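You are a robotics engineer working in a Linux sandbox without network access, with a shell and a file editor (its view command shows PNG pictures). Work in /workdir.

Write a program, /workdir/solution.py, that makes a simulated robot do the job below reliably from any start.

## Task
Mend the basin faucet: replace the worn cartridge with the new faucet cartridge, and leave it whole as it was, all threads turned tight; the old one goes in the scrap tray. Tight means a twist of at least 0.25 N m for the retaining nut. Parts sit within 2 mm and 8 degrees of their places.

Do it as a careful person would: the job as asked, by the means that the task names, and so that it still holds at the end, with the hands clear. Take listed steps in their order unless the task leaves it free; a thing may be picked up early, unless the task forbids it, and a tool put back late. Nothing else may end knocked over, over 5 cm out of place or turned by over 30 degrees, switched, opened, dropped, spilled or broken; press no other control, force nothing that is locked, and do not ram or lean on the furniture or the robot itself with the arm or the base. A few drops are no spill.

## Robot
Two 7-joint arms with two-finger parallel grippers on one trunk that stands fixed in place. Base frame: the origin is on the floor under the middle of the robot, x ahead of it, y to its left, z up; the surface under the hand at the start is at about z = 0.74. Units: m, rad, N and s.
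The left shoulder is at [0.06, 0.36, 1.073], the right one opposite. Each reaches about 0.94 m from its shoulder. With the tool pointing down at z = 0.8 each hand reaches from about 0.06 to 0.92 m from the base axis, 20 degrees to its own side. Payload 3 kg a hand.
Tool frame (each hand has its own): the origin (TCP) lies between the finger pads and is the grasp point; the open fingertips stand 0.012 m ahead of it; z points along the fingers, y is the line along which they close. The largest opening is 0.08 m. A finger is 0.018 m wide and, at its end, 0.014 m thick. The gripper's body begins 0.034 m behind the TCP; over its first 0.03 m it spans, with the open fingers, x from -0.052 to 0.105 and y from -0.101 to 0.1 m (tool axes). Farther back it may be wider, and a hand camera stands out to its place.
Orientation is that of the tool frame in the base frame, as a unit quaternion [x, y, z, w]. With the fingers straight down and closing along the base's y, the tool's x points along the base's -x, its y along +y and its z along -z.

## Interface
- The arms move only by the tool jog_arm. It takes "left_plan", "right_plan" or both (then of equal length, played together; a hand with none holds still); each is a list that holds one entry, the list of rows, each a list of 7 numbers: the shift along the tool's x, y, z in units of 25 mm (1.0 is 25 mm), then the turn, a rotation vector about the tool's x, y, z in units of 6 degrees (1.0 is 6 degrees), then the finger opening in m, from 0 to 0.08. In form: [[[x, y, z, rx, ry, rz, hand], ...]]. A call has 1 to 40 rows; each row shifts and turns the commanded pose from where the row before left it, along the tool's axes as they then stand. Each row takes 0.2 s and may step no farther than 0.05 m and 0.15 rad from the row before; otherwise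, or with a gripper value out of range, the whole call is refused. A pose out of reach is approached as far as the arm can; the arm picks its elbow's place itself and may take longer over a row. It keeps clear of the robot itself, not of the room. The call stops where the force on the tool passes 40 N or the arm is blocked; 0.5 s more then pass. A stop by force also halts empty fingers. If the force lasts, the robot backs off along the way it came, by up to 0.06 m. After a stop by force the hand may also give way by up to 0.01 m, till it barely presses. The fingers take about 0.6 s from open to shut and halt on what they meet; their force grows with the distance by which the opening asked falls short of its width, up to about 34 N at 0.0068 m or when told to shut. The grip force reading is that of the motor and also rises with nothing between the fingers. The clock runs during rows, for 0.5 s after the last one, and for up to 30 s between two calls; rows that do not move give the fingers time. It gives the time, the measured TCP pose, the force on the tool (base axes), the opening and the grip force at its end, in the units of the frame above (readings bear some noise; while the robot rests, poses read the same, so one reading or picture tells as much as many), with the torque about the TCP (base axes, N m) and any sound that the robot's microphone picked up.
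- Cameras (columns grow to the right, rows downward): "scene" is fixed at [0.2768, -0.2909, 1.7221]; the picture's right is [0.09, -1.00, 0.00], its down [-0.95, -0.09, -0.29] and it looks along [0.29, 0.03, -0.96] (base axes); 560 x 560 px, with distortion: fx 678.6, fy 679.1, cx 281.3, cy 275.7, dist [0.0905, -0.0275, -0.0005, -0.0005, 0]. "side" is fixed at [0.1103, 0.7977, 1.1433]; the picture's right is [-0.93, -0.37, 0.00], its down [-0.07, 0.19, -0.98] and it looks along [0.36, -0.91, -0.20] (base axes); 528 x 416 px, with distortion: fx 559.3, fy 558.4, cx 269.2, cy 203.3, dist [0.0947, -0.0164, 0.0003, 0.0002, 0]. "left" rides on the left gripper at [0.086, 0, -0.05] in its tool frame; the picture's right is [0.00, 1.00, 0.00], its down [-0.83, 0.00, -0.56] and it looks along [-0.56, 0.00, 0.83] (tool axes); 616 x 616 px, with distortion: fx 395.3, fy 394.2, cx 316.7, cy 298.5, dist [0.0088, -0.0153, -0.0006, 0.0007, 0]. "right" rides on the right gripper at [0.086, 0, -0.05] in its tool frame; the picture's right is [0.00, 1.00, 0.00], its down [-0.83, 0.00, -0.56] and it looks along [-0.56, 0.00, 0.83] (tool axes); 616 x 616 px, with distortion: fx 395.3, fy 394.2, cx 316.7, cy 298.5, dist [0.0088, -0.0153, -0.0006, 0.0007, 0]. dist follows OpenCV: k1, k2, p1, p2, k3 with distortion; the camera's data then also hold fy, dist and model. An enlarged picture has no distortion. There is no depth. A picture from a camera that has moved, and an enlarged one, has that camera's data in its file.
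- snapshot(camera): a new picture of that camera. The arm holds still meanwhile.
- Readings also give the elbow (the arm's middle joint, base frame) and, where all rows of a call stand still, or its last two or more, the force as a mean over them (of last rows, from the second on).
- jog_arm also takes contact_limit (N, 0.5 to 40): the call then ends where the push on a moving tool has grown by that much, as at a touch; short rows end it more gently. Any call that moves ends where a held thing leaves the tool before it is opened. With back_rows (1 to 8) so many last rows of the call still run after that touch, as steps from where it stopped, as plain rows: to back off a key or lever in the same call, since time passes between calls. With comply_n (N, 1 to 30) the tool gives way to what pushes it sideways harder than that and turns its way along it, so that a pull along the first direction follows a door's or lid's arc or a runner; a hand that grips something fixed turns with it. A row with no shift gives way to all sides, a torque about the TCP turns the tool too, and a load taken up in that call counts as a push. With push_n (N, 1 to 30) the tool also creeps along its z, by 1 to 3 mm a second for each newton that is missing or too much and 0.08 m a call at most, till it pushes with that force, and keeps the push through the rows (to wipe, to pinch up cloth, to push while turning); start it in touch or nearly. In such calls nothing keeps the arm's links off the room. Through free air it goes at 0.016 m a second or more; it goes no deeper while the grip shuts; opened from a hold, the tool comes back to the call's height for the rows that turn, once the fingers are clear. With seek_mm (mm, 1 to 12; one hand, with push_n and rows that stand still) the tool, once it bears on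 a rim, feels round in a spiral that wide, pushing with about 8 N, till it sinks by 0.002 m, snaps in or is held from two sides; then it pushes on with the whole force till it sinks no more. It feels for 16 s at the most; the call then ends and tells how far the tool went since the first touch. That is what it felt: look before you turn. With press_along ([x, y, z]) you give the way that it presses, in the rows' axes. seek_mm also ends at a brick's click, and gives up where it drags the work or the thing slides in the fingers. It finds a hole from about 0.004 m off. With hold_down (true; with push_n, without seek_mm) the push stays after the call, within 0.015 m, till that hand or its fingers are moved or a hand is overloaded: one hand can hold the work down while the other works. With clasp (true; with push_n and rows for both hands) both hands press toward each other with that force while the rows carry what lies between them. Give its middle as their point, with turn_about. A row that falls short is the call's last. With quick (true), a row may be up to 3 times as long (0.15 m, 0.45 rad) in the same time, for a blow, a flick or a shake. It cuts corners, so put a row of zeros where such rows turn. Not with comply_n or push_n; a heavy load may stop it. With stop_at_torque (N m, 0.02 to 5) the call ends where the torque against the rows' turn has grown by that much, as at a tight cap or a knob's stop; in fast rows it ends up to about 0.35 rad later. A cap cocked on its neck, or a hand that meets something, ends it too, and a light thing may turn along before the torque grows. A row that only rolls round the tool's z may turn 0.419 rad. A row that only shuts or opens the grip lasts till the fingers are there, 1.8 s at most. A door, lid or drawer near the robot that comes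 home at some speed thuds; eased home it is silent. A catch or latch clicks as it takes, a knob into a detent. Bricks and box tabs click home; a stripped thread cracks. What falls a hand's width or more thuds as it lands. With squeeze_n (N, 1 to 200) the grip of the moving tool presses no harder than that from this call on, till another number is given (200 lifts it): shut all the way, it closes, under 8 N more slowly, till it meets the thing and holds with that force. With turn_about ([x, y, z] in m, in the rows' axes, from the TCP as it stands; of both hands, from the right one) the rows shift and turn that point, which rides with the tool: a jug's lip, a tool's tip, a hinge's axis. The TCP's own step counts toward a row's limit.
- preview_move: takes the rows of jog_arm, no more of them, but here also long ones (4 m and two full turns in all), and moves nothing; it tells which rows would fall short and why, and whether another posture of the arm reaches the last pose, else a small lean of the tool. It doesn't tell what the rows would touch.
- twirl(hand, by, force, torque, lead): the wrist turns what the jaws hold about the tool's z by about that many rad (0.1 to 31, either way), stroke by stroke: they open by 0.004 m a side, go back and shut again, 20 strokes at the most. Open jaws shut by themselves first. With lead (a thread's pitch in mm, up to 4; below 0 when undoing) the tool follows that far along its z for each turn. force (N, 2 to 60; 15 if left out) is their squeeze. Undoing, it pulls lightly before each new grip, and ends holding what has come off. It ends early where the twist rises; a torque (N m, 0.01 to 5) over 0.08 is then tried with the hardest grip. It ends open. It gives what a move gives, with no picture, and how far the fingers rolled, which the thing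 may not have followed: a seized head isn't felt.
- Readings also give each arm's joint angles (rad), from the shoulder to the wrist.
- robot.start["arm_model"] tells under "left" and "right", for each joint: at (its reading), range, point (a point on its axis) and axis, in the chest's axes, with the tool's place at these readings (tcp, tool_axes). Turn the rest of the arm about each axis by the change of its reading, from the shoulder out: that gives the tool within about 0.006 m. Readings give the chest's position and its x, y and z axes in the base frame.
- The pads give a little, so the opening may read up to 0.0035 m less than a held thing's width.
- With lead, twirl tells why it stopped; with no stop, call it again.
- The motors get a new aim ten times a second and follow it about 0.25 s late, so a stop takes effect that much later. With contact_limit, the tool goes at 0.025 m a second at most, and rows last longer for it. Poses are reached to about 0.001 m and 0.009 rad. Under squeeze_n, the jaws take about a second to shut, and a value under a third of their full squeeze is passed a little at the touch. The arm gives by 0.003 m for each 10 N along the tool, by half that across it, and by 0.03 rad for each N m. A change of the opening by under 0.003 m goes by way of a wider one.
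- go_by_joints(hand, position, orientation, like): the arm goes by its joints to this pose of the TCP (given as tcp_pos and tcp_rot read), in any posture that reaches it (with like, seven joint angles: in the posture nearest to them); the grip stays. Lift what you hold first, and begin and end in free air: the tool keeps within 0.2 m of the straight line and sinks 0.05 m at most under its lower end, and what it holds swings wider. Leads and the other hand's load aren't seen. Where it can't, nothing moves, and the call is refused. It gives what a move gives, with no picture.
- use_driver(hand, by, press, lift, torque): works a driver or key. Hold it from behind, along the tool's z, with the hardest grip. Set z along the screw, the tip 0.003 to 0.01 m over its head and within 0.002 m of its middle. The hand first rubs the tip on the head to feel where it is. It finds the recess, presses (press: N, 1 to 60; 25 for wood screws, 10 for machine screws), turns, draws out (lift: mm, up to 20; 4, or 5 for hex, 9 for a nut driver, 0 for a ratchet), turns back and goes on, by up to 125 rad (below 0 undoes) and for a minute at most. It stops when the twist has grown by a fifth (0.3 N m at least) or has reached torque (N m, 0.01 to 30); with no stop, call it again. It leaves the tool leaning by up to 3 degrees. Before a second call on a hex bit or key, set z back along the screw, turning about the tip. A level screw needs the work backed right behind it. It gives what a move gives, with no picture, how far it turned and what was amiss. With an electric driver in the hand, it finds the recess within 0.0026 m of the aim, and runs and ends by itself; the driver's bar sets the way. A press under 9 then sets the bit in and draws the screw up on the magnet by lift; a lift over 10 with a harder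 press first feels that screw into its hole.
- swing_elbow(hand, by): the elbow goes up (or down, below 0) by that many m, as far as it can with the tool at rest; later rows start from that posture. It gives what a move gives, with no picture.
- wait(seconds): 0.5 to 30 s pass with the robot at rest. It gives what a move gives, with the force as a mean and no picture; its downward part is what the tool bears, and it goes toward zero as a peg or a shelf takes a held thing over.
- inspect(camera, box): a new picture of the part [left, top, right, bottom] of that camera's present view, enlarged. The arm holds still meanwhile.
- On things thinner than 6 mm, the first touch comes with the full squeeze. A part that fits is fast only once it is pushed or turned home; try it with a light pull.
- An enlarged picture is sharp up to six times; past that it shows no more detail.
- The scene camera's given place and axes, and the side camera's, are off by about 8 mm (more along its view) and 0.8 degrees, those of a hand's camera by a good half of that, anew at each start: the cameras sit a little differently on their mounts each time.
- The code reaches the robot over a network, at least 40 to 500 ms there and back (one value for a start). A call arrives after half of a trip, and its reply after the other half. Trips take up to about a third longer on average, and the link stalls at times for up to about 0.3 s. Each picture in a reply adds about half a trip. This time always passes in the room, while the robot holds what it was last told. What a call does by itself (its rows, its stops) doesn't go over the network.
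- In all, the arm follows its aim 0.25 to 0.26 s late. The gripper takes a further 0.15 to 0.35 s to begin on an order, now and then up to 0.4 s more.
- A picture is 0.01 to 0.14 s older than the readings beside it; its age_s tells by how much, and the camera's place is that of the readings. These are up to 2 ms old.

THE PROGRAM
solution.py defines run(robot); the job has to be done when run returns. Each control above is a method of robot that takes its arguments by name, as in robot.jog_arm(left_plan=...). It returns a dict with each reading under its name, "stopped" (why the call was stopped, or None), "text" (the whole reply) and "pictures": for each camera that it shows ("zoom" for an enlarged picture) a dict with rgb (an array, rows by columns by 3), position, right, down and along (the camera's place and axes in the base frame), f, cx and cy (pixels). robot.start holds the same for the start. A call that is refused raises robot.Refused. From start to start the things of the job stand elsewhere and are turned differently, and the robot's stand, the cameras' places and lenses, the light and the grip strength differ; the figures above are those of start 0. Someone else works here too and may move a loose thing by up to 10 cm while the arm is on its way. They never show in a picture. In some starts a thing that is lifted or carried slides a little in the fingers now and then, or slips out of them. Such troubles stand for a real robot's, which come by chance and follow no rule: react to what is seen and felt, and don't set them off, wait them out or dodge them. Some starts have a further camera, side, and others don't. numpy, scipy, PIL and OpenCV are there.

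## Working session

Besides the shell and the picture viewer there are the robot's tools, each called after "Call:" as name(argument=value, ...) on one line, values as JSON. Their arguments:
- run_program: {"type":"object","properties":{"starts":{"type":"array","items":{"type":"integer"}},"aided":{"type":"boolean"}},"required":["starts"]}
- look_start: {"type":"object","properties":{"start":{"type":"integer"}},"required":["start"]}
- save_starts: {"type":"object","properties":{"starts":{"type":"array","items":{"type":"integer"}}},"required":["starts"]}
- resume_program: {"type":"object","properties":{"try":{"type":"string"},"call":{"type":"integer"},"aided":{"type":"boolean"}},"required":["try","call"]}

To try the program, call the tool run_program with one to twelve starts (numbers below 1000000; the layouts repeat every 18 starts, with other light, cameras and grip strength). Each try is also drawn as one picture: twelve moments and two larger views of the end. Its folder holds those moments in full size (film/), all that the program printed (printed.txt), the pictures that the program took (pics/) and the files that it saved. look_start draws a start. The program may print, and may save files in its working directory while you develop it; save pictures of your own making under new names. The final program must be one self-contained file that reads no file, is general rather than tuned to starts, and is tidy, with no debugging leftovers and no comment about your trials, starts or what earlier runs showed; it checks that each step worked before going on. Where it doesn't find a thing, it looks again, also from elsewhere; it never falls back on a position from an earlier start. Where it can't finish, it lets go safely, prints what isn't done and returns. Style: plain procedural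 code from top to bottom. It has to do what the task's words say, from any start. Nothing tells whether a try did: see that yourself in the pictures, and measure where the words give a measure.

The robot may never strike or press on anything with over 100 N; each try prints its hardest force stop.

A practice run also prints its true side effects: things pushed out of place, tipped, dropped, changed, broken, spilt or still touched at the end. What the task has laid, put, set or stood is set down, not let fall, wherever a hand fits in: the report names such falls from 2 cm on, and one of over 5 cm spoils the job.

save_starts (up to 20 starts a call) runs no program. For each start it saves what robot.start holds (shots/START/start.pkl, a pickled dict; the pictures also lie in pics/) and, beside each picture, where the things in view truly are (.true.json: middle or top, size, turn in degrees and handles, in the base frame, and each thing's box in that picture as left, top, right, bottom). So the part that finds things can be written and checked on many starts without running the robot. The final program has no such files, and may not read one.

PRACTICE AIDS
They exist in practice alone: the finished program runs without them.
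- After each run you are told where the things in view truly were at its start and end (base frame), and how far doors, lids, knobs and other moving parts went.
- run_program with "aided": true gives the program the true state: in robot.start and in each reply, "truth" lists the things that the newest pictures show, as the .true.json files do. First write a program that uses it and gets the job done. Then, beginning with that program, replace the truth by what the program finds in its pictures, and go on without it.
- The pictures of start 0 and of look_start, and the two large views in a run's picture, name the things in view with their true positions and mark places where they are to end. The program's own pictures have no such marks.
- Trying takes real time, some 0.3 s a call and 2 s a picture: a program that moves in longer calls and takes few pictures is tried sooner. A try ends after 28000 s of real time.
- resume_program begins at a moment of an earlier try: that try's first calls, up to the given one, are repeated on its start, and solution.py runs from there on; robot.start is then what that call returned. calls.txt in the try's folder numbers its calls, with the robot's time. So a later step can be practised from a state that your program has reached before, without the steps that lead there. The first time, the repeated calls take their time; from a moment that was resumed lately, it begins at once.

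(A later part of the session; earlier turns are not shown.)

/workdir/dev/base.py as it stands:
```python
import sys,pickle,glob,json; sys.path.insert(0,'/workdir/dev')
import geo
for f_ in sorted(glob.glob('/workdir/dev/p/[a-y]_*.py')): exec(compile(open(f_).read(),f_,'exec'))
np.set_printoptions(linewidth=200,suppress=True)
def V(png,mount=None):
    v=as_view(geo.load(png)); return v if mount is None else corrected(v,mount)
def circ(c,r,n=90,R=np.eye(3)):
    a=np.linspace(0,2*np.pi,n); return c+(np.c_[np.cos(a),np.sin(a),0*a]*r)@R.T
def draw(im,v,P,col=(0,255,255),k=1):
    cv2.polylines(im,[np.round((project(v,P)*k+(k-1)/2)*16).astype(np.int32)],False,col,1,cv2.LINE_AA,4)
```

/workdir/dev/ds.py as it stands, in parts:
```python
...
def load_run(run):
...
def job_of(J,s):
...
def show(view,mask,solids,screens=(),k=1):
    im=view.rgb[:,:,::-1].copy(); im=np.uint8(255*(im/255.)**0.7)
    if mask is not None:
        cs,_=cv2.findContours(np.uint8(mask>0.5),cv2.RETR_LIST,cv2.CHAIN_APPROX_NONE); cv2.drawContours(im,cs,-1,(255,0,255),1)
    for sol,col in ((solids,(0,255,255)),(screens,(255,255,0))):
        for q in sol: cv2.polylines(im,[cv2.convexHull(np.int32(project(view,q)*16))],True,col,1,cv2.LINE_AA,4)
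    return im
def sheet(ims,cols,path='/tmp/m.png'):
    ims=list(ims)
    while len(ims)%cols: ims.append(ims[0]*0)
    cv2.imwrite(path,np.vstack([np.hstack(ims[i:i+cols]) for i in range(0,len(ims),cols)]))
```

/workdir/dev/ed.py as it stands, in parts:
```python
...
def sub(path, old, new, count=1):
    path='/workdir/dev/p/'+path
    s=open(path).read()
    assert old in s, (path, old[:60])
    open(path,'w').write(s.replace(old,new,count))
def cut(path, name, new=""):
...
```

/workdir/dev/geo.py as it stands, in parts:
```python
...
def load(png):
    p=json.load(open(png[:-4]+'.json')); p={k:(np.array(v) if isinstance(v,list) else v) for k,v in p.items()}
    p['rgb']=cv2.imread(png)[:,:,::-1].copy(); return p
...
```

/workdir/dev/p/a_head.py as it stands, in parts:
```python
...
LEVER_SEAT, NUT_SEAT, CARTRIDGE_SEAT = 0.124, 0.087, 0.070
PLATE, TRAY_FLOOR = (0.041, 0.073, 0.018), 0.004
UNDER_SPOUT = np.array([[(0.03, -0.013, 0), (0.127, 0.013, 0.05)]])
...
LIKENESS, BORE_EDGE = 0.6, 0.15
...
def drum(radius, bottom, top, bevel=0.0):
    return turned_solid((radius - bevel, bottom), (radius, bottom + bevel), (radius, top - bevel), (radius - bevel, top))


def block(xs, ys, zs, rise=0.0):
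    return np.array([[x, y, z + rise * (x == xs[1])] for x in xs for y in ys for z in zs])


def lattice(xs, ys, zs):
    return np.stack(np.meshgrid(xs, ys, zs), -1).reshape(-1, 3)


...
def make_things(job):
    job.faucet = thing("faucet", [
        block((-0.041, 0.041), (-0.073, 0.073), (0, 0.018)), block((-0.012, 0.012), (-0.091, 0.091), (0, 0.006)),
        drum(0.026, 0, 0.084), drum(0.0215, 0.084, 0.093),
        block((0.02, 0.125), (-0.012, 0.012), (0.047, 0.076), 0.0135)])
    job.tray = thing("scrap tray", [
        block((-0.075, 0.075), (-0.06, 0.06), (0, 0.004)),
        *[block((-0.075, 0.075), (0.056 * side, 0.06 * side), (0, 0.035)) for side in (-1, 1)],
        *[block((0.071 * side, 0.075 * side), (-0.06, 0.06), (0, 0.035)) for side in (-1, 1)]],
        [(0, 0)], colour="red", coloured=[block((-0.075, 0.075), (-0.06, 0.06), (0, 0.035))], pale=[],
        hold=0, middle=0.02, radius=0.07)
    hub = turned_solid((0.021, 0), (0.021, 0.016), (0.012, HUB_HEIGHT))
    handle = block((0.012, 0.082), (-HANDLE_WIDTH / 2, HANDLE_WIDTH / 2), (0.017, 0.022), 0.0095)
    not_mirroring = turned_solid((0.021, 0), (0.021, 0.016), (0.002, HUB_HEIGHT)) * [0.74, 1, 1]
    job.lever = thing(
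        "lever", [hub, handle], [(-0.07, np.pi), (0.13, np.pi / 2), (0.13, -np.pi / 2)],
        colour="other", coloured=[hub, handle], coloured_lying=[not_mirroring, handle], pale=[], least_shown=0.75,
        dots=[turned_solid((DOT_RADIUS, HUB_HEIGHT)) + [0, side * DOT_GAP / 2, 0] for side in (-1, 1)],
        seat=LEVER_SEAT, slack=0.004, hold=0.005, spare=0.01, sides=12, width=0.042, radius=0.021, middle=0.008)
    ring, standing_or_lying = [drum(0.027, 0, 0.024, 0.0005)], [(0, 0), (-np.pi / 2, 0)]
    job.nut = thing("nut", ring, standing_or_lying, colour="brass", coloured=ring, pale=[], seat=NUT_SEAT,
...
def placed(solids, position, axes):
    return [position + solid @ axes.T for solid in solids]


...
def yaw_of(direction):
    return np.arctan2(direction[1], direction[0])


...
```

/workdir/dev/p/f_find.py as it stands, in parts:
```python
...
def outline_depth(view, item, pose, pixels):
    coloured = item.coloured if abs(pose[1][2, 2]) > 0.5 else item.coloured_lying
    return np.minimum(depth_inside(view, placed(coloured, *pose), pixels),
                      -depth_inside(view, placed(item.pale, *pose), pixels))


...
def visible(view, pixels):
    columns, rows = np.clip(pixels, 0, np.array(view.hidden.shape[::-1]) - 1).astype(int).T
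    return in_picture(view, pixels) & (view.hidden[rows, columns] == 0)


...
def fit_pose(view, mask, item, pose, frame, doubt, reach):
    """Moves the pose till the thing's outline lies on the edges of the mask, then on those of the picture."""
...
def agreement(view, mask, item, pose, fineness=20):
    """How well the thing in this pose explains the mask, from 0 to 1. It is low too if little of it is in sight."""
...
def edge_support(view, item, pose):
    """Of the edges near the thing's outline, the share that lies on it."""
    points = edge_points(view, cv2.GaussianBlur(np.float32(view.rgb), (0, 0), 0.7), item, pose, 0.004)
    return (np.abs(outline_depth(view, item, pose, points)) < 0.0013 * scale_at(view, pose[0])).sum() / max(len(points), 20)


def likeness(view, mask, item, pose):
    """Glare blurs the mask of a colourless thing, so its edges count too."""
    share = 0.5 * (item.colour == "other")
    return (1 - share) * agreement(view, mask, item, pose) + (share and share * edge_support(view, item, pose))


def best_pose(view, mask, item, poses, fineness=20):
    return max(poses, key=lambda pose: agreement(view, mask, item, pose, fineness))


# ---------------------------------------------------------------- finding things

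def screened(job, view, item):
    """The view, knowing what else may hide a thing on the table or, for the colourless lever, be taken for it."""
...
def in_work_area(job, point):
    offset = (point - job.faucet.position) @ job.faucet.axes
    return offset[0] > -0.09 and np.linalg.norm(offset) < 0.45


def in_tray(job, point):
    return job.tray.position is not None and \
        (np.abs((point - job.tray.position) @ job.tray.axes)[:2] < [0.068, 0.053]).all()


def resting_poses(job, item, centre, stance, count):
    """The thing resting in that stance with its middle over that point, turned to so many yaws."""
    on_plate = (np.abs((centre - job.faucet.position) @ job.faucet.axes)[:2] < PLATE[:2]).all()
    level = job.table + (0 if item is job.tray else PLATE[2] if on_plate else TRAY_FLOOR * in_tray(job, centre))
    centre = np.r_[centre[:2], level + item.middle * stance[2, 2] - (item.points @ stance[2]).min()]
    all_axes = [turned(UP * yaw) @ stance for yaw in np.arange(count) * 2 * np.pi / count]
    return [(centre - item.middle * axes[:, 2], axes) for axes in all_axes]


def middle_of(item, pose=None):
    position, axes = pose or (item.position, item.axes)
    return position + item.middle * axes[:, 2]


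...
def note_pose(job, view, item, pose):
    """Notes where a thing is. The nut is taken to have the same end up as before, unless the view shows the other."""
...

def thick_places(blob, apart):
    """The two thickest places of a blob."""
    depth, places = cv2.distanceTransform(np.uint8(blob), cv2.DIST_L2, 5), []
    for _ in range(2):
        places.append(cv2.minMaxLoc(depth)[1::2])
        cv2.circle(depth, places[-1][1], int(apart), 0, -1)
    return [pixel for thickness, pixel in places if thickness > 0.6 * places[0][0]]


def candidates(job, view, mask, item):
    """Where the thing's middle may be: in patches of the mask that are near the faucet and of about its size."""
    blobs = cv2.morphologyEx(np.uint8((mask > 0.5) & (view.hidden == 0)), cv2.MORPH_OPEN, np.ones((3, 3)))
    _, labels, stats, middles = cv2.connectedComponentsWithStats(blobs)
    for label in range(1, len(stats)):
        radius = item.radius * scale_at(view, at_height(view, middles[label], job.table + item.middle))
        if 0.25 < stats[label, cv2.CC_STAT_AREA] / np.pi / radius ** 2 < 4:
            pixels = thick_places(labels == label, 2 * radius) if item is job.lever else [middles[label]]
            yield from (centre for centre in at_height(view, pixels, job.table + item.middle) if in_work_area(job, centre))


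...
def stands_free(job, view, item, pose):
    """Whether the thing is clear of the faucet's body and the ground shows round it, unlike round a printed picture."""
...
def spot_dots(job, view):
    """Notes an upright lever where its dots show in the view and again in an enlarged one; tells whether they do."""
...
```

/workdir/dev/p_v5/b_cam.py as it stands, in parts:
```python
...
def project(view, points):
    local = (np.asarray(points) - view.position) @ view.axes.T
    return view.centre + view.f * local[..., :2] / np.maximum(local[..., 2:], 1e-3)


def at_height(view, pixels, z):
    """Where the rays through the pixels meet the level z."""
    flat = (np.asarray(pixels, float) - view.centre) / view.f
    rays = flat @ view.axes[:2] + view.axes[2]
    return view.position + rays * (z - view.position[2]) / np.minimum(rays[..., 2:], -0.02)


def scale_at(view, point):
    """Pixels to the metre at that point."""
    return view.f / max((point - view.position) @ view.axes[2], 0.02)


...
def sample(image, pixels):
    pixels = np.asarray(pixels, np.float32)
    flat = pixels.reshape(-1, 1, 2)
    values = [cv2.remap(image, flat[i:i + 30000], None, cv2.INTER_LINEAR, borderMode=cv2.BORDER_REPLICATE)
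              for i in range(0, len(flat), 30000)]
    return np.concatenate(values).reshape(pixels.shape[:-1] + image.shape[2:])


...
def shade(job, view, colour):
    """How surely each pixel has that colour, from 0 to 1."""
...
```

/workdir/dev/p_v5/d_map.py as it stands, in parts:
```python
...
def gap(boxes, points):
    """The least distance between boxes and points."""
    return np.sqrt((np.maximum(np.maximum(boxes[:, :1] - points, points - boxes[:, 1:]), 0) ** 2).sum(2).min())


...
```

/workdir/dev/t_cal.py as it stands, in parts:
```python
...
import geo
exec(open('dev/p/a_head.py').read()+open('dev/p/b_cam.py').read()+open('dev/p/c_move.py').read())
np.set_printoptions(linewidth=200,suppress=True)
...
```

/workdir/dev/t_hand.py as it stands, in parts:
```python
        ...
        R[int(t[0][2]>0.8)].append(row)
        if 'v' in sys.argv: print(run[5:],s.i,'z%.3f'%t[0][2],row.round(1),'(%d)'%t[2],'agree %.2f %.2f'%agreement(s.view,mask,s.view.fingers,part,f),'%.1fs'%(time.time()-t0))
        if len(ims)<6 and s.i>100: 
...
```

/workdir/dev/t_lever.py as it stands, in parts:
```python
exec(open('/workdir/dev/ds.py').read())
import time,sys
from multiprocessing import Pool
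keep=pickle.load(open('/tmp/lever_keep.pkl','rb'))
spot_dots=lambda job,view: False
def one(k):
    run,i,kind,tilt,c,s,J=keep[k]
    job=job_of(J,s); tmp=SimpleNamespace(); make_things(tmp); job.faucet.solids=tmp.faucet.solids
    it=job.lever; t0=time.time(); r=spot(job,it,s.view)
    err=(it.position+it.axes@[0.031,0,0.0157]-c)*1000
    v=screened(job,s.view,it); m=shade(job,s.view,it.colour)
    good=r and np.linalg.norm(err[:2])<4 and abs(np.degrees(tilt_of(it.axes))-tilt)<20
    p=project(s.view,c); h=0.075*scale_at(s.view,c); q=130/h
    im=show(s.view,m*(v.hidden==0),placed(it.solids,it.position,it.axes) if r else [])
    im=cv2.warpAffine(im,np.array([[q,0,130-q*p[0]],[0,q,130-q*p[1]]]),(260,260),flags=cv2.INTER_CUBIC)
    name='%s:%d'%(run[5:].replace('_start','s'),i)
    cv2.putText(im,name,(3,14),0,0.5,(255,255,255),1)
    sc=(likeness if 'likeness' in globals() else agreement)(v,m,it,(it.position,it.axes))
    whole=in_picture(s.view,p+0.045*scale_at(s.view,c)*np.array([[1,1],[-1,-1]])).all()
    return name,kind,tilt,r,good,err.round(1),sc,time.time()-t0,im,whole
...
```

View /tmp/m.png

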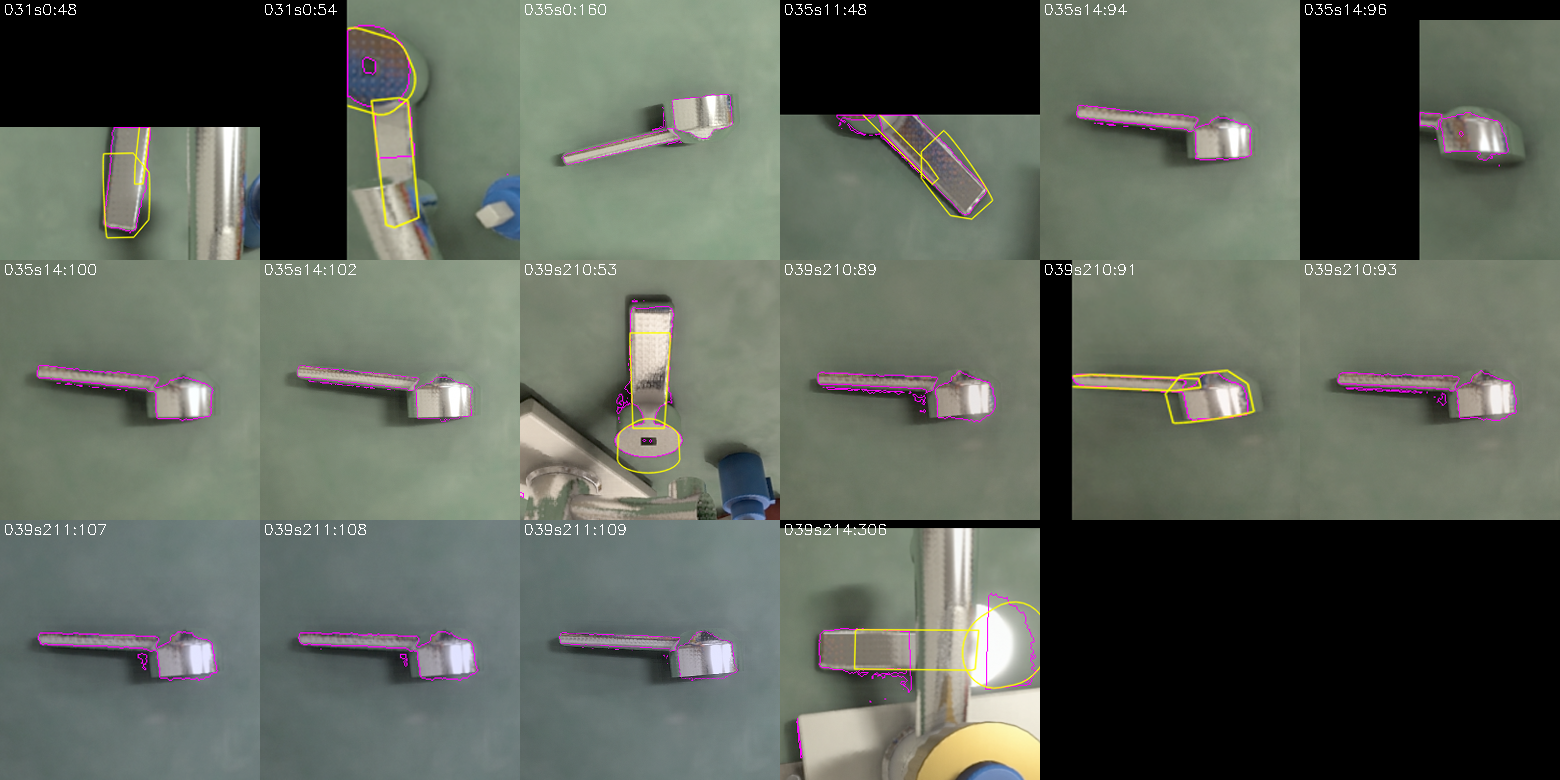

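```bash
cd /workdir && cat > /tmp/dbg.py <<'E'
exec(open('/workdir/dev/ds.py').read())
keep=pickle.load(open('/tmp/lever_keep.pkl','rb'))
ims=[]
for want in (('211',107),('210',89),('start14',100)):
    run,i,kind,tilt,c,s,J=[k for k in keep if k[0].endswith(want[0]) and k[1]==want[1]][0]
    job=job_of(J,s); item=job.lever
    view, mask = screened(job, s.view, item), shade(job, s.view, item.colour)
    for centre in candidates(job, view, mask, item):
        if np.linalg.norm((centre-c)[:2])>0.06: continue
        for stance in item.stances[1:]:
            guess = centre
            for count, fineness, reach in ((24, 12, 0.6 * item.radius), (36, 40, 0.25 * item.radius)):
                poses = resting_poses(job, item, guess, stance, count)
                p0=best_pose(view, mask, item, poses, fineness)
                pose = fit_pose(view, mask, item, p0, np.eye(3), [0.03, 0.03, 0, 0, 0, 0.3], reach)
                guess = middle_of(item, pose)
                p=project(view,c); h=0.06*scale_at(view,c); q=190/h
                im=show(view,mask,placed(item.coloured_lying,*pose),placed(item.coloured_lying,*p0))
                im=cv2.warpAffine(im,np.array([[q,0,190-q*p[0]],[0,q,190-q*p[1]]]),(380,380),flags=cv2.INTER_CUBIC)
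                cv2.putText(im,'%.2f %.2f'%(agreement(view,mask,item,pose),edge_support(view,item,pose)),(3,14),0,0.5,(255,255,255),1); ims.append(im)
sheet(ims,4)
E
python /tmp/dbg.py
```

```text
(no output)
```

View /tmp/m.png

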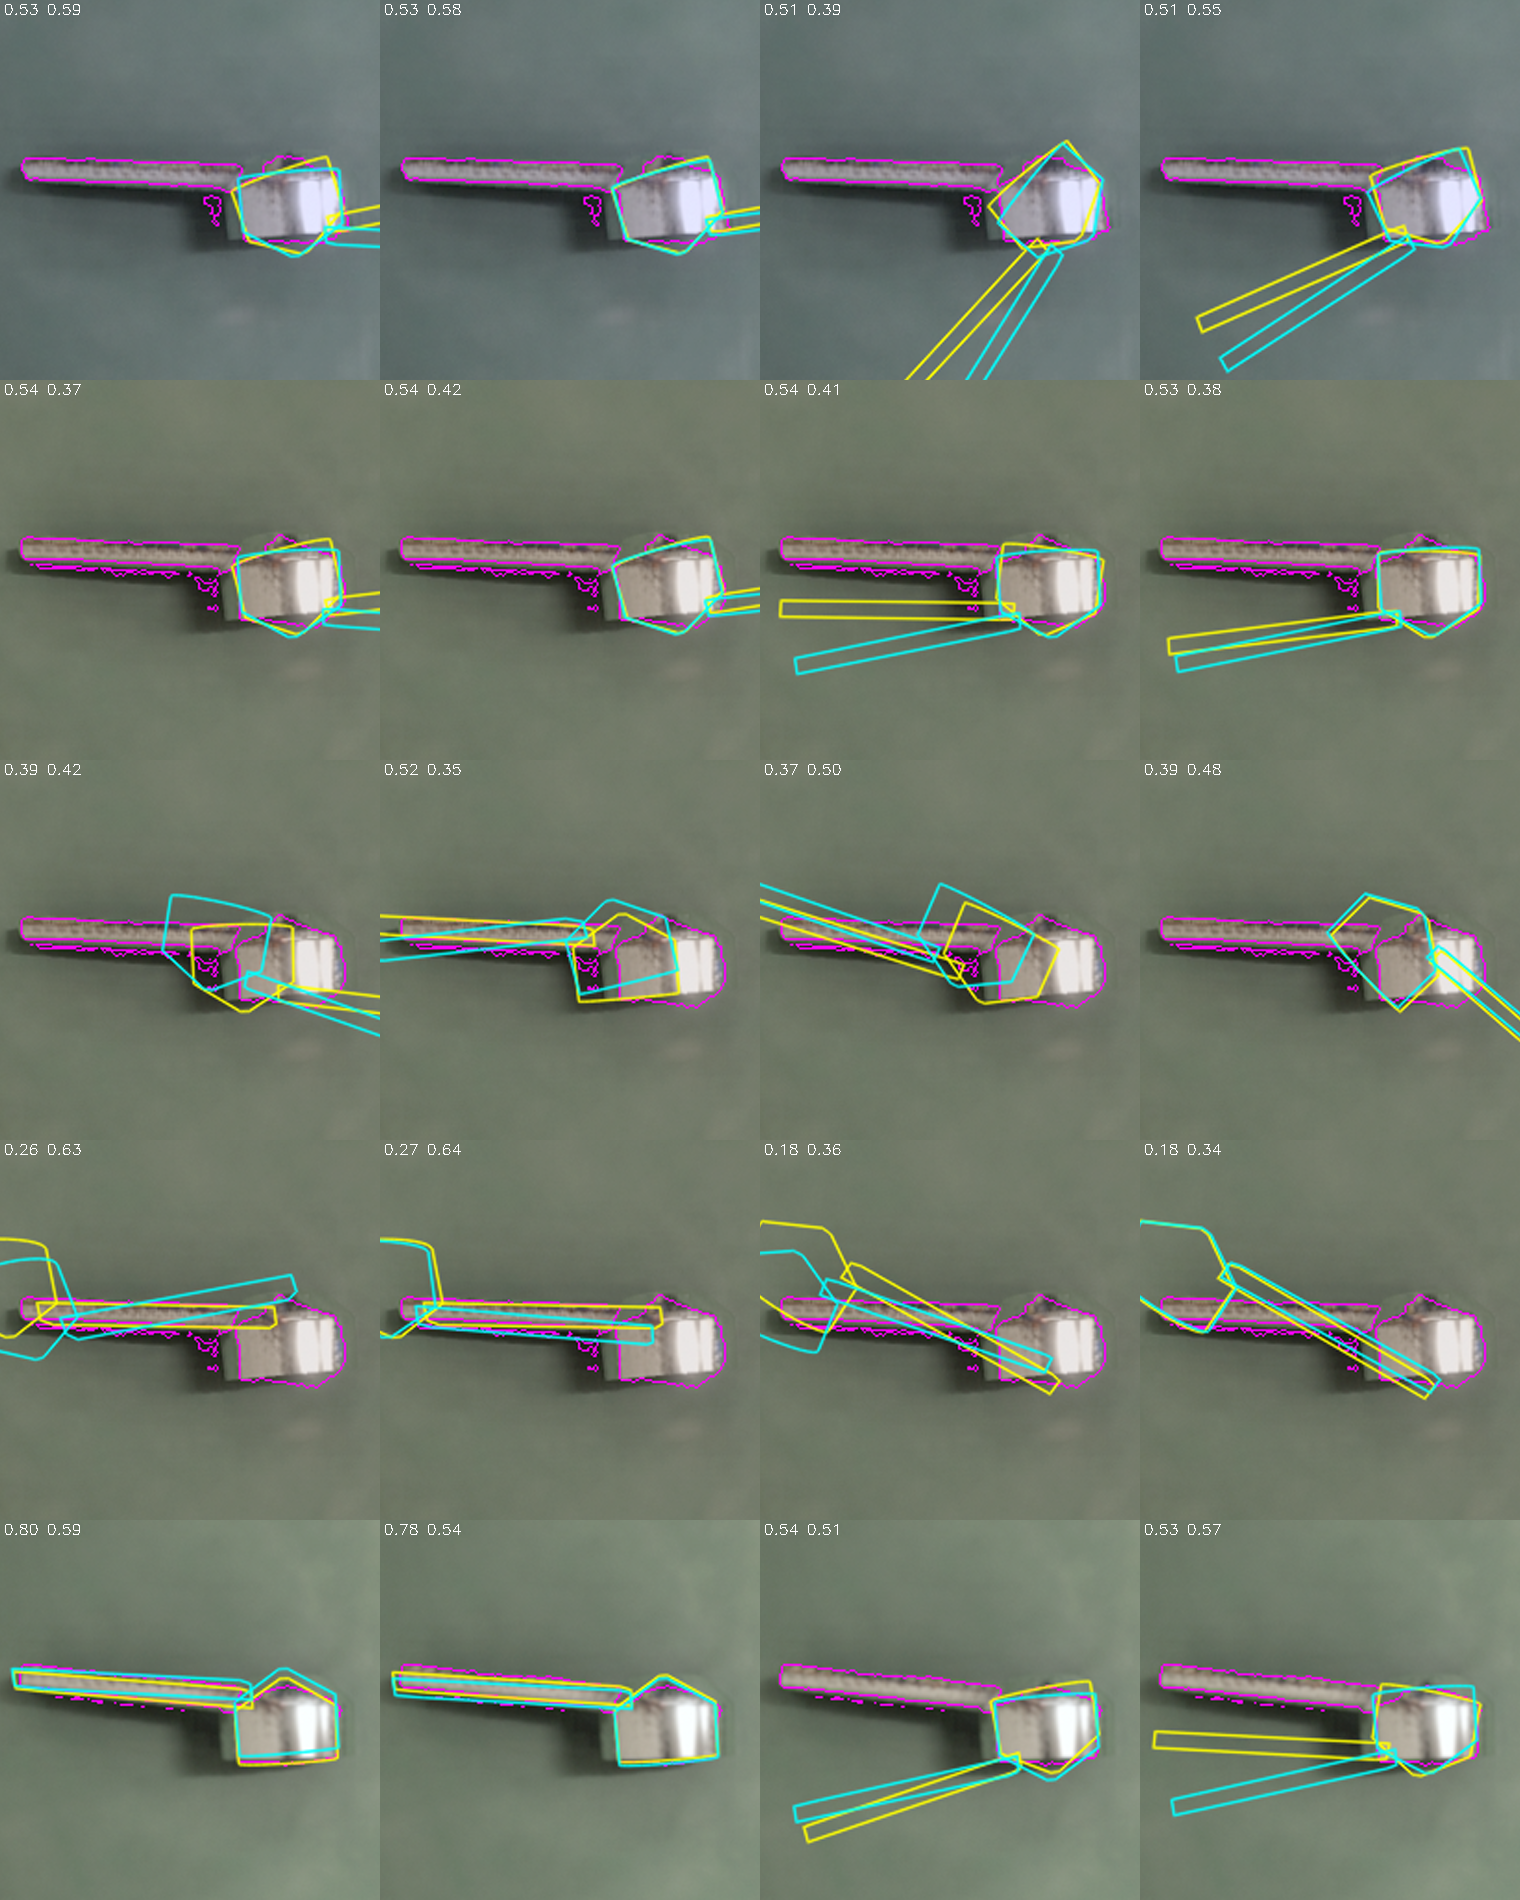

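```bash
cd /workdir && python - <<'E'
exec(open('dev/ed.py').read())
sub('a_head.py','(0.017, 0.022), 0.0095)','(0.016, 0.022), 0.0095)')
cut('f_find.py','thick_places')
cut('f_find.py','candidates','''
def candidates(job, view, mask, item):
    """The middles of the mask's patches that are near the faucet and of about the thing's size."""
    blobs = cv2.morphologyEx(np.uint8((mask > 0.5) & (view.hidden == 0)), cv2.MORPH_OPEN, np.ones((3, 3)))
    _, _, stats, middles = cv2.connectedComponentsWithStats(blobs)
    return [centre for centre, area in zip(at_height(view, middles, job.table + item.middle)[1:], stats[1:, cv2.CC_STAT_AREA])
            if 0.25 < area / np.pi / (item.radius * scale_at(view, centre)) ** 2 < 4 and in_work_area(job, centre)]
''')
sub('f_find.py','''# ---------------------------------------------------------------- finding things
''','''def best_cover(view, mask, item, poses):
    """Of these poses, each shifted sideways as suits it, the one that covers most of the mask and least else."""
    middle, play = middle_of(item, poses[0]), 18
    stride, steps = item.radius * scale_at(view, middle) / 10, np.arange(-60, 61)
    pixels = project(view, middle) + stride * lattice(steps, steps, [0])[:, :2]
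    votes = np.float32((2 * sample(mask, pixels) - 1) * visible(view, pixels)).reshape(len(steps), -1)
    inner = pixels.reshape(*votes.shape, 2)[play:-play, play:-play]
    shapes = [outline_depth(view, item, pose, inner.reshape(-1, 2)).reshape(inner.shape[:2]) > 0 for pose in poses]
    covers = np.array([cv2.matchTemplate(votes, np.float32(shape), cv2.TM_CCORR) for shape in shapes])
    best, row, column = np.unravel_index(covers.argmax(), covers.shape)
    offset = at_height(view, project(view, middle) + stride * (np.array([column, row]) - play), middle[2]) - middle
    return poses[best][0] + offset, poses[best][1]


# ---------------------------------------------------------------- finding things
''')
cut('f_find.py','spot','''
def fit_stance(job, view, mask, item, centre, stance):
    """The pose near the centre in which the thing, resting in that stance, fits the view best."""
    doubt = [0.03, 0.03, 0, 0, 0, 0.3]
    pose = best_cover(view, mask, item, resting_poses(job, item, centre, stance, 60))
    pose = fit_pose(view, mask, item, pose, np.eye(3), doubt, 0.4 * item.radius)
    poses = resting_poses(job, item, middle_of(item, pose), stance, 36, yaw_of((pose[1] @ stance.T)[:, 0]))
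    return fit_pose(view, mask, item, best_pose(view, mask, item, poses, 40), np.eye(3), doubt, 0.25 * item.radius)


def spot(job, item, view):
    """Notes where the view shows the thing on the table; tells whether it does."""
    if item is job.lever and spot_dots(job, view):
        return True
    view, mask = screened(job, view, item), shade(job, view, item.colour)
    best = LIKENESS, None
    for centre, stance in product(candidates(job, view, mask, item), item.stances):
        if best[0] < 0.88:
            pose = fit_stance(job, view, mask, item, centre, stance)
            score = likeness(view, mask, item, pose) - 0.05 * (stance is not item.stances[0])
            if score > best[0] and stands_free(job, view, item, pose):
                best = score, pose
    if best[1]:
        note_pose(job, view, item, best[1])
    return bool(best[1])
''')
sub('f_find.py','def resting_poses(job, item, centre, stance, count):','def resting_poses(job, item, centre, stance, count, first_yaw=0.0):')
sub('f_find.py','for yaw in np.arange(count) * 2 * np.pi / count]','for yaw in first_yaw + np.arange(count) * 2 * np.pi / count]')
E
python - <<'E'
s=open('/workdir/dev/t_lever.py').read()
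s=s.replace("    name='%s:%d'","""    if r and np.linalg.norm(err)>60:
        p=project(s.view,it.position); im=cv2.warpAffine(show(s.view,m*(v.hidden==0),placed(it.solids,it.position,it.axes)),np.array([[q/2,0,130-q/2*p[0]],[0,q/2,130-q/2*p[1]]]),(260,260))
    name='%s:%d'""")
s=s.replace("it=job.lever;","it=job.lever; tmp.lever.position,tmp.lever.axes=it.position,it.axes;")
open('/workdir/dev/t_lever.py','w').write(s)
E
export OMP_NUM_THREADS=1; time python dev/t_lever.py "tilt<120 or k%3==0 or '214' in run"
```

```text
whole in view 40 good 38 wrong 4 time 6.0
side 13 score [0.68 0.69 0.73] err [1.6 2.5 3.5]
up 25 score [0.67 0.78 0.9 ] err [0.6 1.  1.4]
('031s0:48', 'snapshot', 175, True) [6.9 0.3 5. ] 0.73
('031s0:54', 'snapshot', 175, True) [-7.5  0.7  5. ] 0.77
('035s14:94', 'snapshot', 91, True) [107.4 142.8  17.9] 0.67
('039s214:306', 'snapshot', 175, True) [-1.1 10.7  0.1] 0.77
real	2m48.975s
user	4m50.450s
sys	0m4.202s
```

View /tmp/m.png

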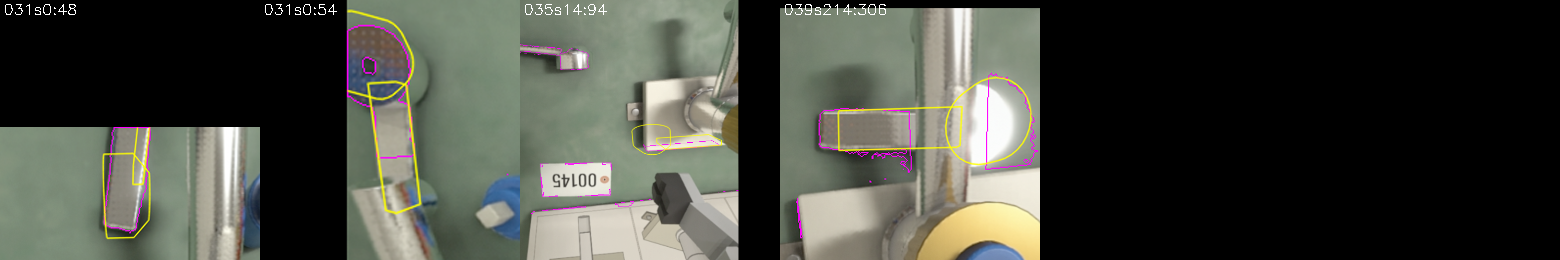

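```bash
cd /workdir && cat > /tmp/pl.py <<'E'
exec(open('/workdir/dev/ds.py').read())
S,J=load_run('runs/039_start216')
print([ (t['name'],t.get('centre',t.get('top')),t.get('size'),t.get('yaw')) for t in S[3].reply['truth']])
ims=[]
for run,i in (('039_start216',78),('035_start14',94),('039_start214',306),('039_start210',53)):
    S,J=load_run('runs/'+run); s=[s for s in S if s.i==i][0]; job=job_of(J,s); tmp=SimpleNamespace(); make_things(tmp)
    im=show(s.view,None,[]); 
    for z,col in ((0.02,(0,255,255)),):
        pts=job.faucet.position+np.array([[x,y,z] for x,y in ((-.041,-.073),(.041,-.073),(.041,.073),(-.041,.073),(-.041,-.073))])@job.faucet.axes.T
        p=project(s.view,job.faucet.position); k=2.2
        M=np.array([[k,0,380-k*p[0]],[0,k,380-k*p[1]]])
        im=cv2.warpAffine(im,M,(760,760),flags=cv2.INTER_CUBIC)
        cv2.polylines(im,[np.int32((project(s.view,pts)*k+M[:,2])*16)],False,col,1,cv2.LINE_AA,4)
    ims.append(im[130:630])
sheet(ims,2)
E
python /tmp/pl.py
```

```text
[('faucet cartridge', [0.546, -0.277, 0.773], [0.035, 0.038, 0.066], -152.0), ('retaining nut', [0.64, -0.32, 0.839], [0.054, 0.054, 0.024], -90.0), ('faucet lever', [0.609, -0.32, 0.88], [0.042, 0.104, 0.031], -90.0), ('worn cartridge', [0.638, -0.32, 0.843], [0.035, 0.038, 0.066], -90.0), ('scrap tray', [0.554, -0.123, 0.744], [0.144, 0.114], -123.0), ('leaflet', [0.834, -0.388, 0.873], [0.42, 0.193, 0.265], -95.0), ('scrap tray', [0.554, -0.123, 0.757], [0.15, 0.12, 0.035], -123.0), ('number zero tile', [0.525, 0.017, 0.789], [0.036, 0.01, 0.074], -90.0), ('number three tile', [0.525, 0.058, 0.789], [0.036, 0.01, 0.074], -90.0)]
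```

View /tmp/m.png

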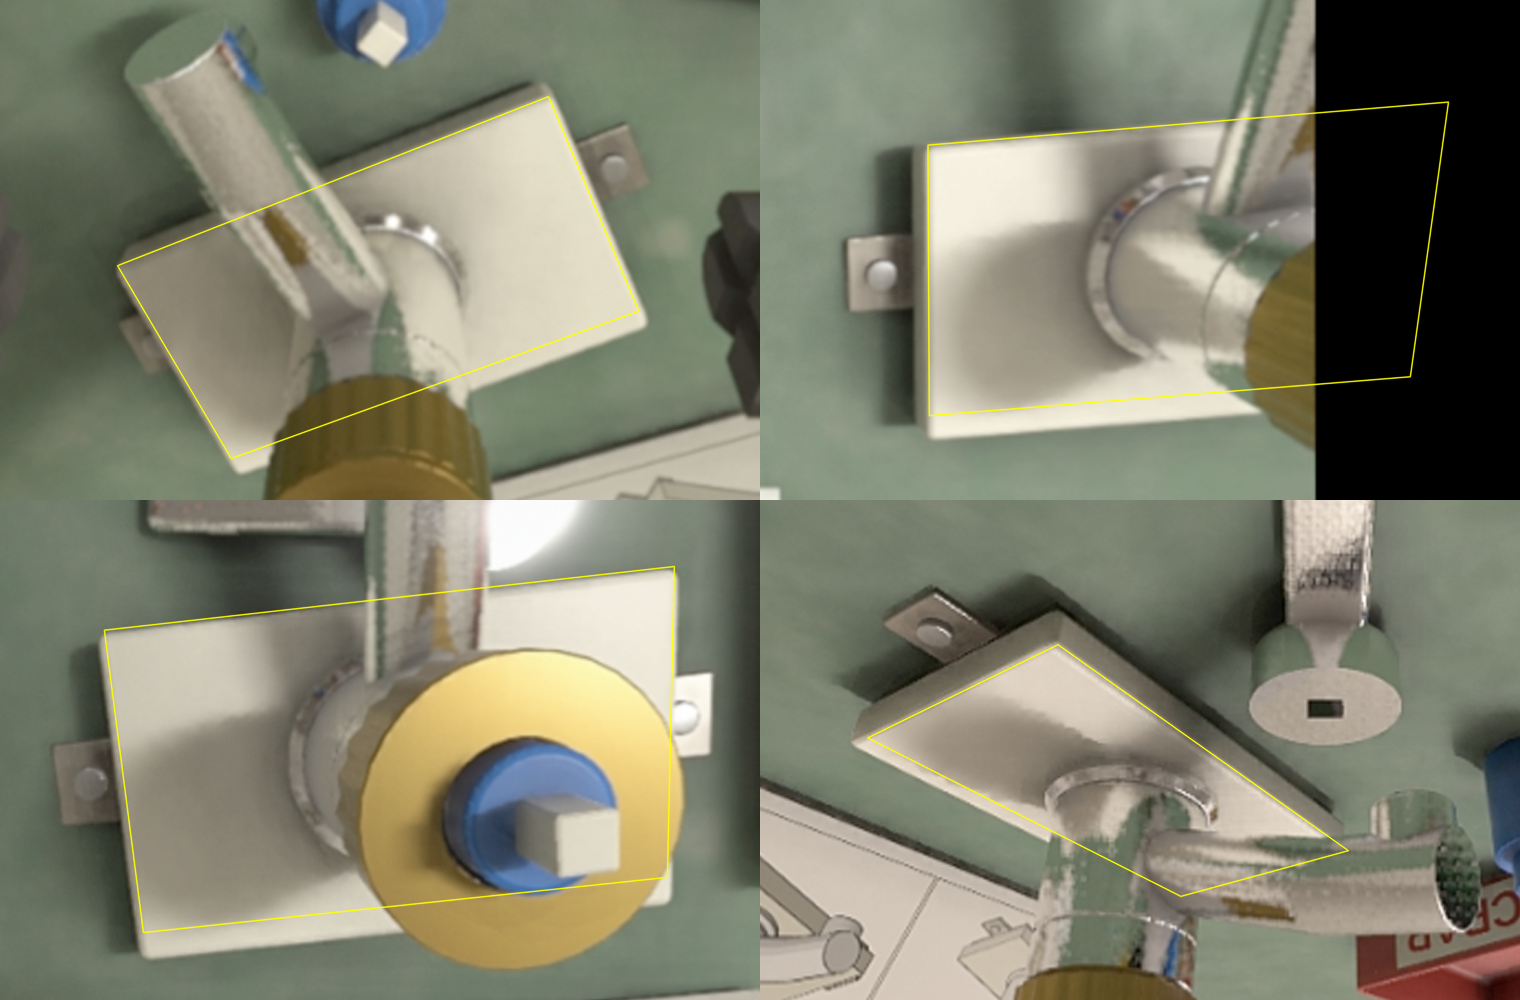

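```bash
cd /workdir && python - <<'E'
exec(open('dev/ed.py').read())
sub('a_head.py','PLATE, TRAY_FLOOR = (0.041, 0.073, 0.018), 0.004','PLATE, TRAY_FLOOR = np.array([(-0.048, -0.074, 0), (0.041, 0.074, 0.02)]), 0.004')
sub('a_head.py','''        block((-0.041, 0.041), (-0.073, 0.073), (0, 0.018)), block((-0.012, 0.012), (-0.091, 0.091), (0, 0.006)),
        drum(0.026, 0, 0.084), drum(0.0215, 0.084, 0.093),
''','''        block(*PLATE.T), block((-0.012, 0.012), (-0.093, 0.093), (0, 0.006)),
        drum(0.03, 0, 0.025), drum(0.026, 0, 0.084), drum(0.0215, 0.084, 0.093),
''')
sub('f_find.py','''    on_plate = (np.abs((centre - job.faucet.position) @ job.faucet.axes)[:2] < PLATE[:2]).all()
    level = job.table + (0 if item is job.tray else PLATE[2] if on_plate else TRAY_FLOOR * in_tray(job, centre))
''','''    on_plate = gap(PLATE[None], [(centre - job.faucet.position) @ job.faucet.axes * [1, 1, 0]]) == 0
    level = job.table + (0 if item is job.tray else PLATE[1, 2] if on_plate else TRAY_FLOOR * in_tray(job, centre))
''')
cut('f_find.py','likeness','''
def likeness(view, mask, item, pose):
    """The mask of a colourless thing is blurred by glare, so its edges count too."""
    return agreement(view, mask, item, pose) * (0.65 + 0.45 * edge_support(view, item, pose) if item.colour == "other" else 1)
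''')
E
for r in 036_start207 039_start211 039_start215; do echo == $r; grep -n "" runs/$r/log.txt | grep -A14 -E "DROP \('worn|Slipped" | grep -vE "TEXT|ELBOW" | sed 's/  */ /g' | cut -d: -f2- | cut -c1-150 | grep -B1 -A3 -E "worn" | head -22; done
```

```text
== 036_start207
 343.2 #137 !! glide Slipped()
 364.2 #145 find worn cartridge at [ -9.4 -72.6 18. ] y-1 t0 ERR [-0.6 -0.5 -2.1] y-0.0 truetilt 0
 364.2 #146 choose_grip yaw -1 pitch 0 way 0 cost 0.00
 381.5 #148 check_place True worn cartridge at [-11. -72.5 18. ] y-1 t0 ERR [ 1.1 -0.7 -2.1] y-0.0 truetilt 0
 390.6 #154 take_loose FAILED
 393.6 #158 find worn cartridge at [ -9.5 -72.5 18. ] y-1 t0 ERR [-0.5 0.4 -2.1] y-0.0 truetilt 0
 393.6 #159 choose_grip yaw 89 pitch 0 way 0 cost 0.01
 421.9 #161 check_place True worn cartridge at [ -9.5 -74.1 18. ] y-1 t0 ERR [-0.4 1.9 -2.1] y-0.0 truetilt 0
 427.6 #165 check_place True worn cartridge at [ -9.7 -74.1 18. ] y-1 t0 ERR [ 0.8 1.9 -2.1] y0.0 truetilt 0
 429.6 #167 choose_set_down [-0.036 -0.191 0.069] yaw 87 pitch 0
 436.8 #169 measure_held True worn cartridge at [ -35.3 -188.4 51.2] y-3 t1 ERR [ 0.2 0.3 -0.9] y0.1 truetilt 0 inhand [ 1.8 0.4 64. ]
 436.8 #170 check_place True scrap tray at [ -35.2 -191.8 0. ] y-87 t0 ERR [-0.4 1.7 0.4] y180.0 truetilt 0
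 452.2 #177 find worn cartridge at [ -35.8 -188.3 4. ] y-3 t0 ERR [-0.3 0.2 -0.1] y0.0 truetilt 0
 452.2 #177 bring DONE worn cartridge
 460.9 #181 find new cartridge at [ 108.9 -131.9 0. ] y56 t0 ERR [-0.3 0.4 -0.1] y0.1 truetilt 0
== 039_start211
 527.0 #204 choose_set_down [ 0.034 -0.18 0.067] yaw -4 pitch 0
 535.0 #206 DROP ('worn cartridge', 4) from [ 12. -61. 54.]
 535.0 #207 LANDED [ 11. -61. 20.] yaw -1 tilt 0
 536.8 #208 !! glide Slipped()
 542.8 #214 find worn cartridge at [ 11.6 -61.3 18. ] y-1 t0 ERR [-0.2 0.6 -2.1] y-0.4 truetilt 0
 542.8 #215 choose_grip yaw -1 pitch 0 way 0 cost 0.00
 559.9 #217 check_place True worn cartridge at [ 10.5 -60.9 18. ] y-1 t0 ERR [ 0.8 0.2 -2.1] y-0.4 truetilt 0
 566.8 #221 take_loose FAILED
 569.8 #225 find worn cartridge at [ 11.3 -61.4 18. ] y-1 t0 ERR [ 0.1 0.6 -2.1] y-0.3 truetilt 0
 569.8 #226 choose_grip yaw 89 pitch 0 way 0 cost 0.01
 590.7 #228 check_place True worn cartridge at [ 11.3 -61.4 18. ] y-1 t0 ERR [ 0.1 0.6 -2.1] y-0.3 truetilt 0
 597.4 #232 take_loose FAILED
 601.8 #236 find worn cartridge at [ 11.5 -62.1 18. ] y-1 t0 ERR [-0.2 1.3 -2.1] y-0.4 truetilt 0
 601.8 #237 choose_grip yaw -91 pitch 0 way 0 cost 0.02
 618.7 #239 check_place True worn cartridge at [ 11.8 -59.7 18. ] y-1 t0 ERR [-0.5 -1.1 -2.1] y-0.4 truetilt 0
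 625.3 #243 take_loose FAILED
 629.5 #247 find worn cartridge at [ 10.5 -61.6 18. ] y-1 t0 ERR [ 0.8 0.9 -2.1] y-0.3 truetilt 0
 629.5 #249 choose_grip yaw -1 pitch 23 way 0 cost 0.11
== 039_start215
--
 330.5 #156 DROP ('worn cartridge', 4) from [ -9. -53. 110.]
 330.5 #157 LANDED [-10. -60. 20.] yaw -2 tilt 0
 332.0 #158 !! glide Slipped()
 337.6 #163 find_on_faucet False worn cartridge at [-0.3 -0.6 64.4] y0 t0 ERR [ -9.3 -59.3 44.3] y2.3 truetilt 0
 340.7 #167 find worn cartridge at [ -9.9 -60.1 18. ] y-2 t0 ERR [-0. 0.3 -2.1] y0.7 truetilt 0
 340.7 #169 choose_grip yaw 89 pitch 0 way 0 cost 0.01
 356.9 #171 check_place True worn cartridge at [ -9.7 -60.1 18. ] y-2 t0 ERR [-0.2 0.3 -2.1] y0.7 truetilt 0
 361.9 #174 FORCE stopped in row 1 (right hand): the force on the tool passed its limit at 40 N (t
 363.0 #175 take_loose FAILED
 367.3 #179 find worn cartridge at [ -0.7 -75. 35.5] y-65 t90 ERR [-10.2 15.1 15.4] y-65.1 truetilt 0
 367.3 #185 choose_grip yaw 115 pitch -40 way 0 cost 0.27
 387.3 #187 check_place True worn cartridge at [ -0.4 -75.7 35.5] y-65 t90 ERR [-10.6 15.8 15.4] y-65.1 truetilt 0
 394.3 #190 take_loose FAILED
 399.5 #194 find worn cartridge at [-12.3 -50.9 18. ] y69 t0 ERR [ 1.5 -7.9 -2.1] y69.3 truetilt 0
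 399.5 #196 choose_grip yaw 69 pitch -6 way 0 cost 0.05
 414.7 #198 check_place True worn cartridge at [-11.5 -60.2 18. ] y69 t0 ERR [ 0.6 1.4 -2.1] y69.3 truetilt 0
 420.9 #203 check_place True worn cartridge at [-11.8 -60.1 18. ] y69 t0 ERR [ 2. 3.8 -2.1] y91.6 truetilt 1
```

```bash
cd /workdir && cat dev/calls.py; python dev/calls.py runs/039_start211 216 222 | cut -c1-260; python dev/calls.py runs/039_start215 170 176 | cut -c1-260; python dev/calls.py runs/036_start207 148 155 | cut -c1-260
```

```text
import pickle,sys,numpy as np
from scipy.spatial.transform import Rotation
np.set_printoptions(linewidth=220,suppress=True)
C,J=pickle.load(open(sys.argv[1]+'/calls.pkl','rb')); h=J['hand']
a,b=(int(sys.argv[2]),int(sys.argv[3])) if len(sys.argv)>2 else (0,len(C))
for i,(n,kw,r,st) in enumerate(C):
    if not a<=i+1<=b: continue
    if h+'_tcp_pos' not in r: print(i+1,n,kw.get('camera')); continue
    R=Rotation.from_quat(r[h+'_tcp_rot']).as_matrix()
    o={k:v for k,v in kw.items() if 'plan' not in k}; nrows=len(kw.get(h+'_plan',[[]])[0])
    print(i+1,'%.1f'%r['time_s'],nrows,np.array(r[h+'_tcp_pos']),'y%.1f'%np.degrees(np.arctan2(-R[1,0],-R[0,0])),'t%.0f'%np.degrees(np.arccos(min(1,-R[2,2]))),'F',np.array(r[h+'_ft_force']),'T',np.array(r[h+'_torque']),'w',r[h+'_grip_width'],'E',np.array(r[h+'_elbow']).round(2),*([np.array(r[h+'_joint angles']).round(2)] if len(sys.argv)>4 else []),o or '',(r['stopped'] or '')[:70])
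216 559.9 10 [ 0.5794 -0.261   0.8567] y-1.3 t0 F [-0.1  0.3  0.8] T [-0.01 -0.02  0.01] w 0.0311 E [ 0.2  -0.21  1.32]  
217 snapshot right
218 561.5 1 [ 0.5801 -0.2595  0.8566] y-1.4 t0 F [-0.6 -0.6  0.2] T [-0.02  0.01  0.01] w 0.0311 E [ 0.2  -0.21  1.32]  
219 564.1 9 [ 0.5794 -0.2581  0.8199] y-1.3 t0 F [ 0.1 -0.5 -0.8] T [ 0.02 -0.02  0.01] w 0.0311 E [ 0.22 -0.19  1.3 ] {'contact_limit': 5} 
220 565.4 1 [ 0.5794 -0.258   0.8201] y-1.3 t0 F [-0.7  0.3  0.4] T [ 0.   -0.01  0.01] w 0.0224 E [ 0.22 -0.19  1.31]  
221 566.8 1 [ 0.5794 -0.258   0.8201] y-1.3 t0 F [-0.6  0.2  1.2] T [-0.01  0.03  0.01] w 0.0316 E [ 0.22 -0.19  1.31]  
222 569.8 11 [ 0.643  -0.2635  0.9244] y-4.4 t20 F [ 0.3  0.8 -0.3] T [0.01 0.01 0.  ] w 0.0796 E [ 0.26 -0.21  1.28]  
170 356.9 19 [ 0.5493 -0.2594  0.8547] y88.5 t0 F [ 0.6 -0.2  0.7] T [ 0.   -0.04 -0.02] w 0.0313 E [ 0.19 -0.24  1.35]  
171 snapshot right
172 358.2 1 [ 0.5504 -0.26    0.855 ] y88.5 t0 F [-0.5  0.1  1.5] T [-0.03 -0.01 -0.03] w 0.0313 E [ 0.19 -0.24  1.35]  
173 360.7 9 [ 0.5494 -0.2597  0.8219] y88.5 t0 F [-0.8 -0.6  0.2] T [ 0.02  0.   -0.02] w 0.0313 E [ 0.21 -0.22  1.33] {'contact_limit': 5} 
174 361.9 1 [ 0.5495 -0.2596  0.8228] y88.5 t0 F [-0.7  0.5  0.3] T [ 0.   -0.01 -0.01] w 0.021 E [ 0.21 -0.22  1.33]  stopped in row 1 (right hand): the force on the tool passed its limit 
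175 363.0 1 [ 0.5493 -0.2596  0.8226] y88.5 t0 F [-0.3  0.1  1.7] T [ 0.03 -0.02  0.02] w 0.0307 E [ 0.21 -0.22  1.33]  
176 367.3 18 [ 0.6103 -0.2414  0.9227] y16.1 t20 F [-0.2 -0.2  0.5] T [ 0.01  0.02 -0.02] w 0.0794 E [ 0.23 -0.18  1.29]  
148 snapshot right
149 383.2 1 [ 0.552  -0.2473  0.8571] y-1.1 t0 F [-0.1 -0.2 -0.3] T [0.01 0.01 0.03] w 0.0318 E [ 0.22 -0.33  1.36]  
150 384.2 1 [ 0.5518 -0.2484  0.8572] y-1.1 t0 F [-0.2  0.5  0.1] T [-0.02 -0.01 -0.01] w 0.0318 E [ 0.22 -0.33  1.36]  
151 385.1 1 [ 0.5506 -0.2481  0.8572] y-1.1 t0 F [-0.2  0.2  1.2] T [ 0.01  0.02 -0.02] w 0.0318 E [ 0.21 -0.33  1.36]  
152 387.9 10 [ 0.5505 -0.2466  0.8202] y-1.1 t0 F [ 0.6  0.5 -0.5] T [ 0.   -0.01 -0.02] w 0.0318 E [ 0.24 -0.33  1.34] {'contact_limit': 5} 
153 389.3 1 [ 0.5505 -0.2466  0.8203] y-1.1 t0 F [-0.2  0.2  0. ] T [ 0.02 -0.01 -0.01] w 0.0223 E [ 0.24 -0.33  1.34]  
154 390.6 1 [ 0.5505 -0.2467  0.8203] y-1.1 t0 F [-1.1  0.2 -0.5] T [0. 0. 0.] w 0.0313 E [ 0.24 -0.33  1.34]  
155 393.6 11 [ 0.6141 -0.2505  0.9245] y-2.8 t20 F [-0.4 -0.6  0.3] T [ 0.02 -0.01 -0.02] w 0.0802 E [ 0.26 -0.33  1.33]  
```

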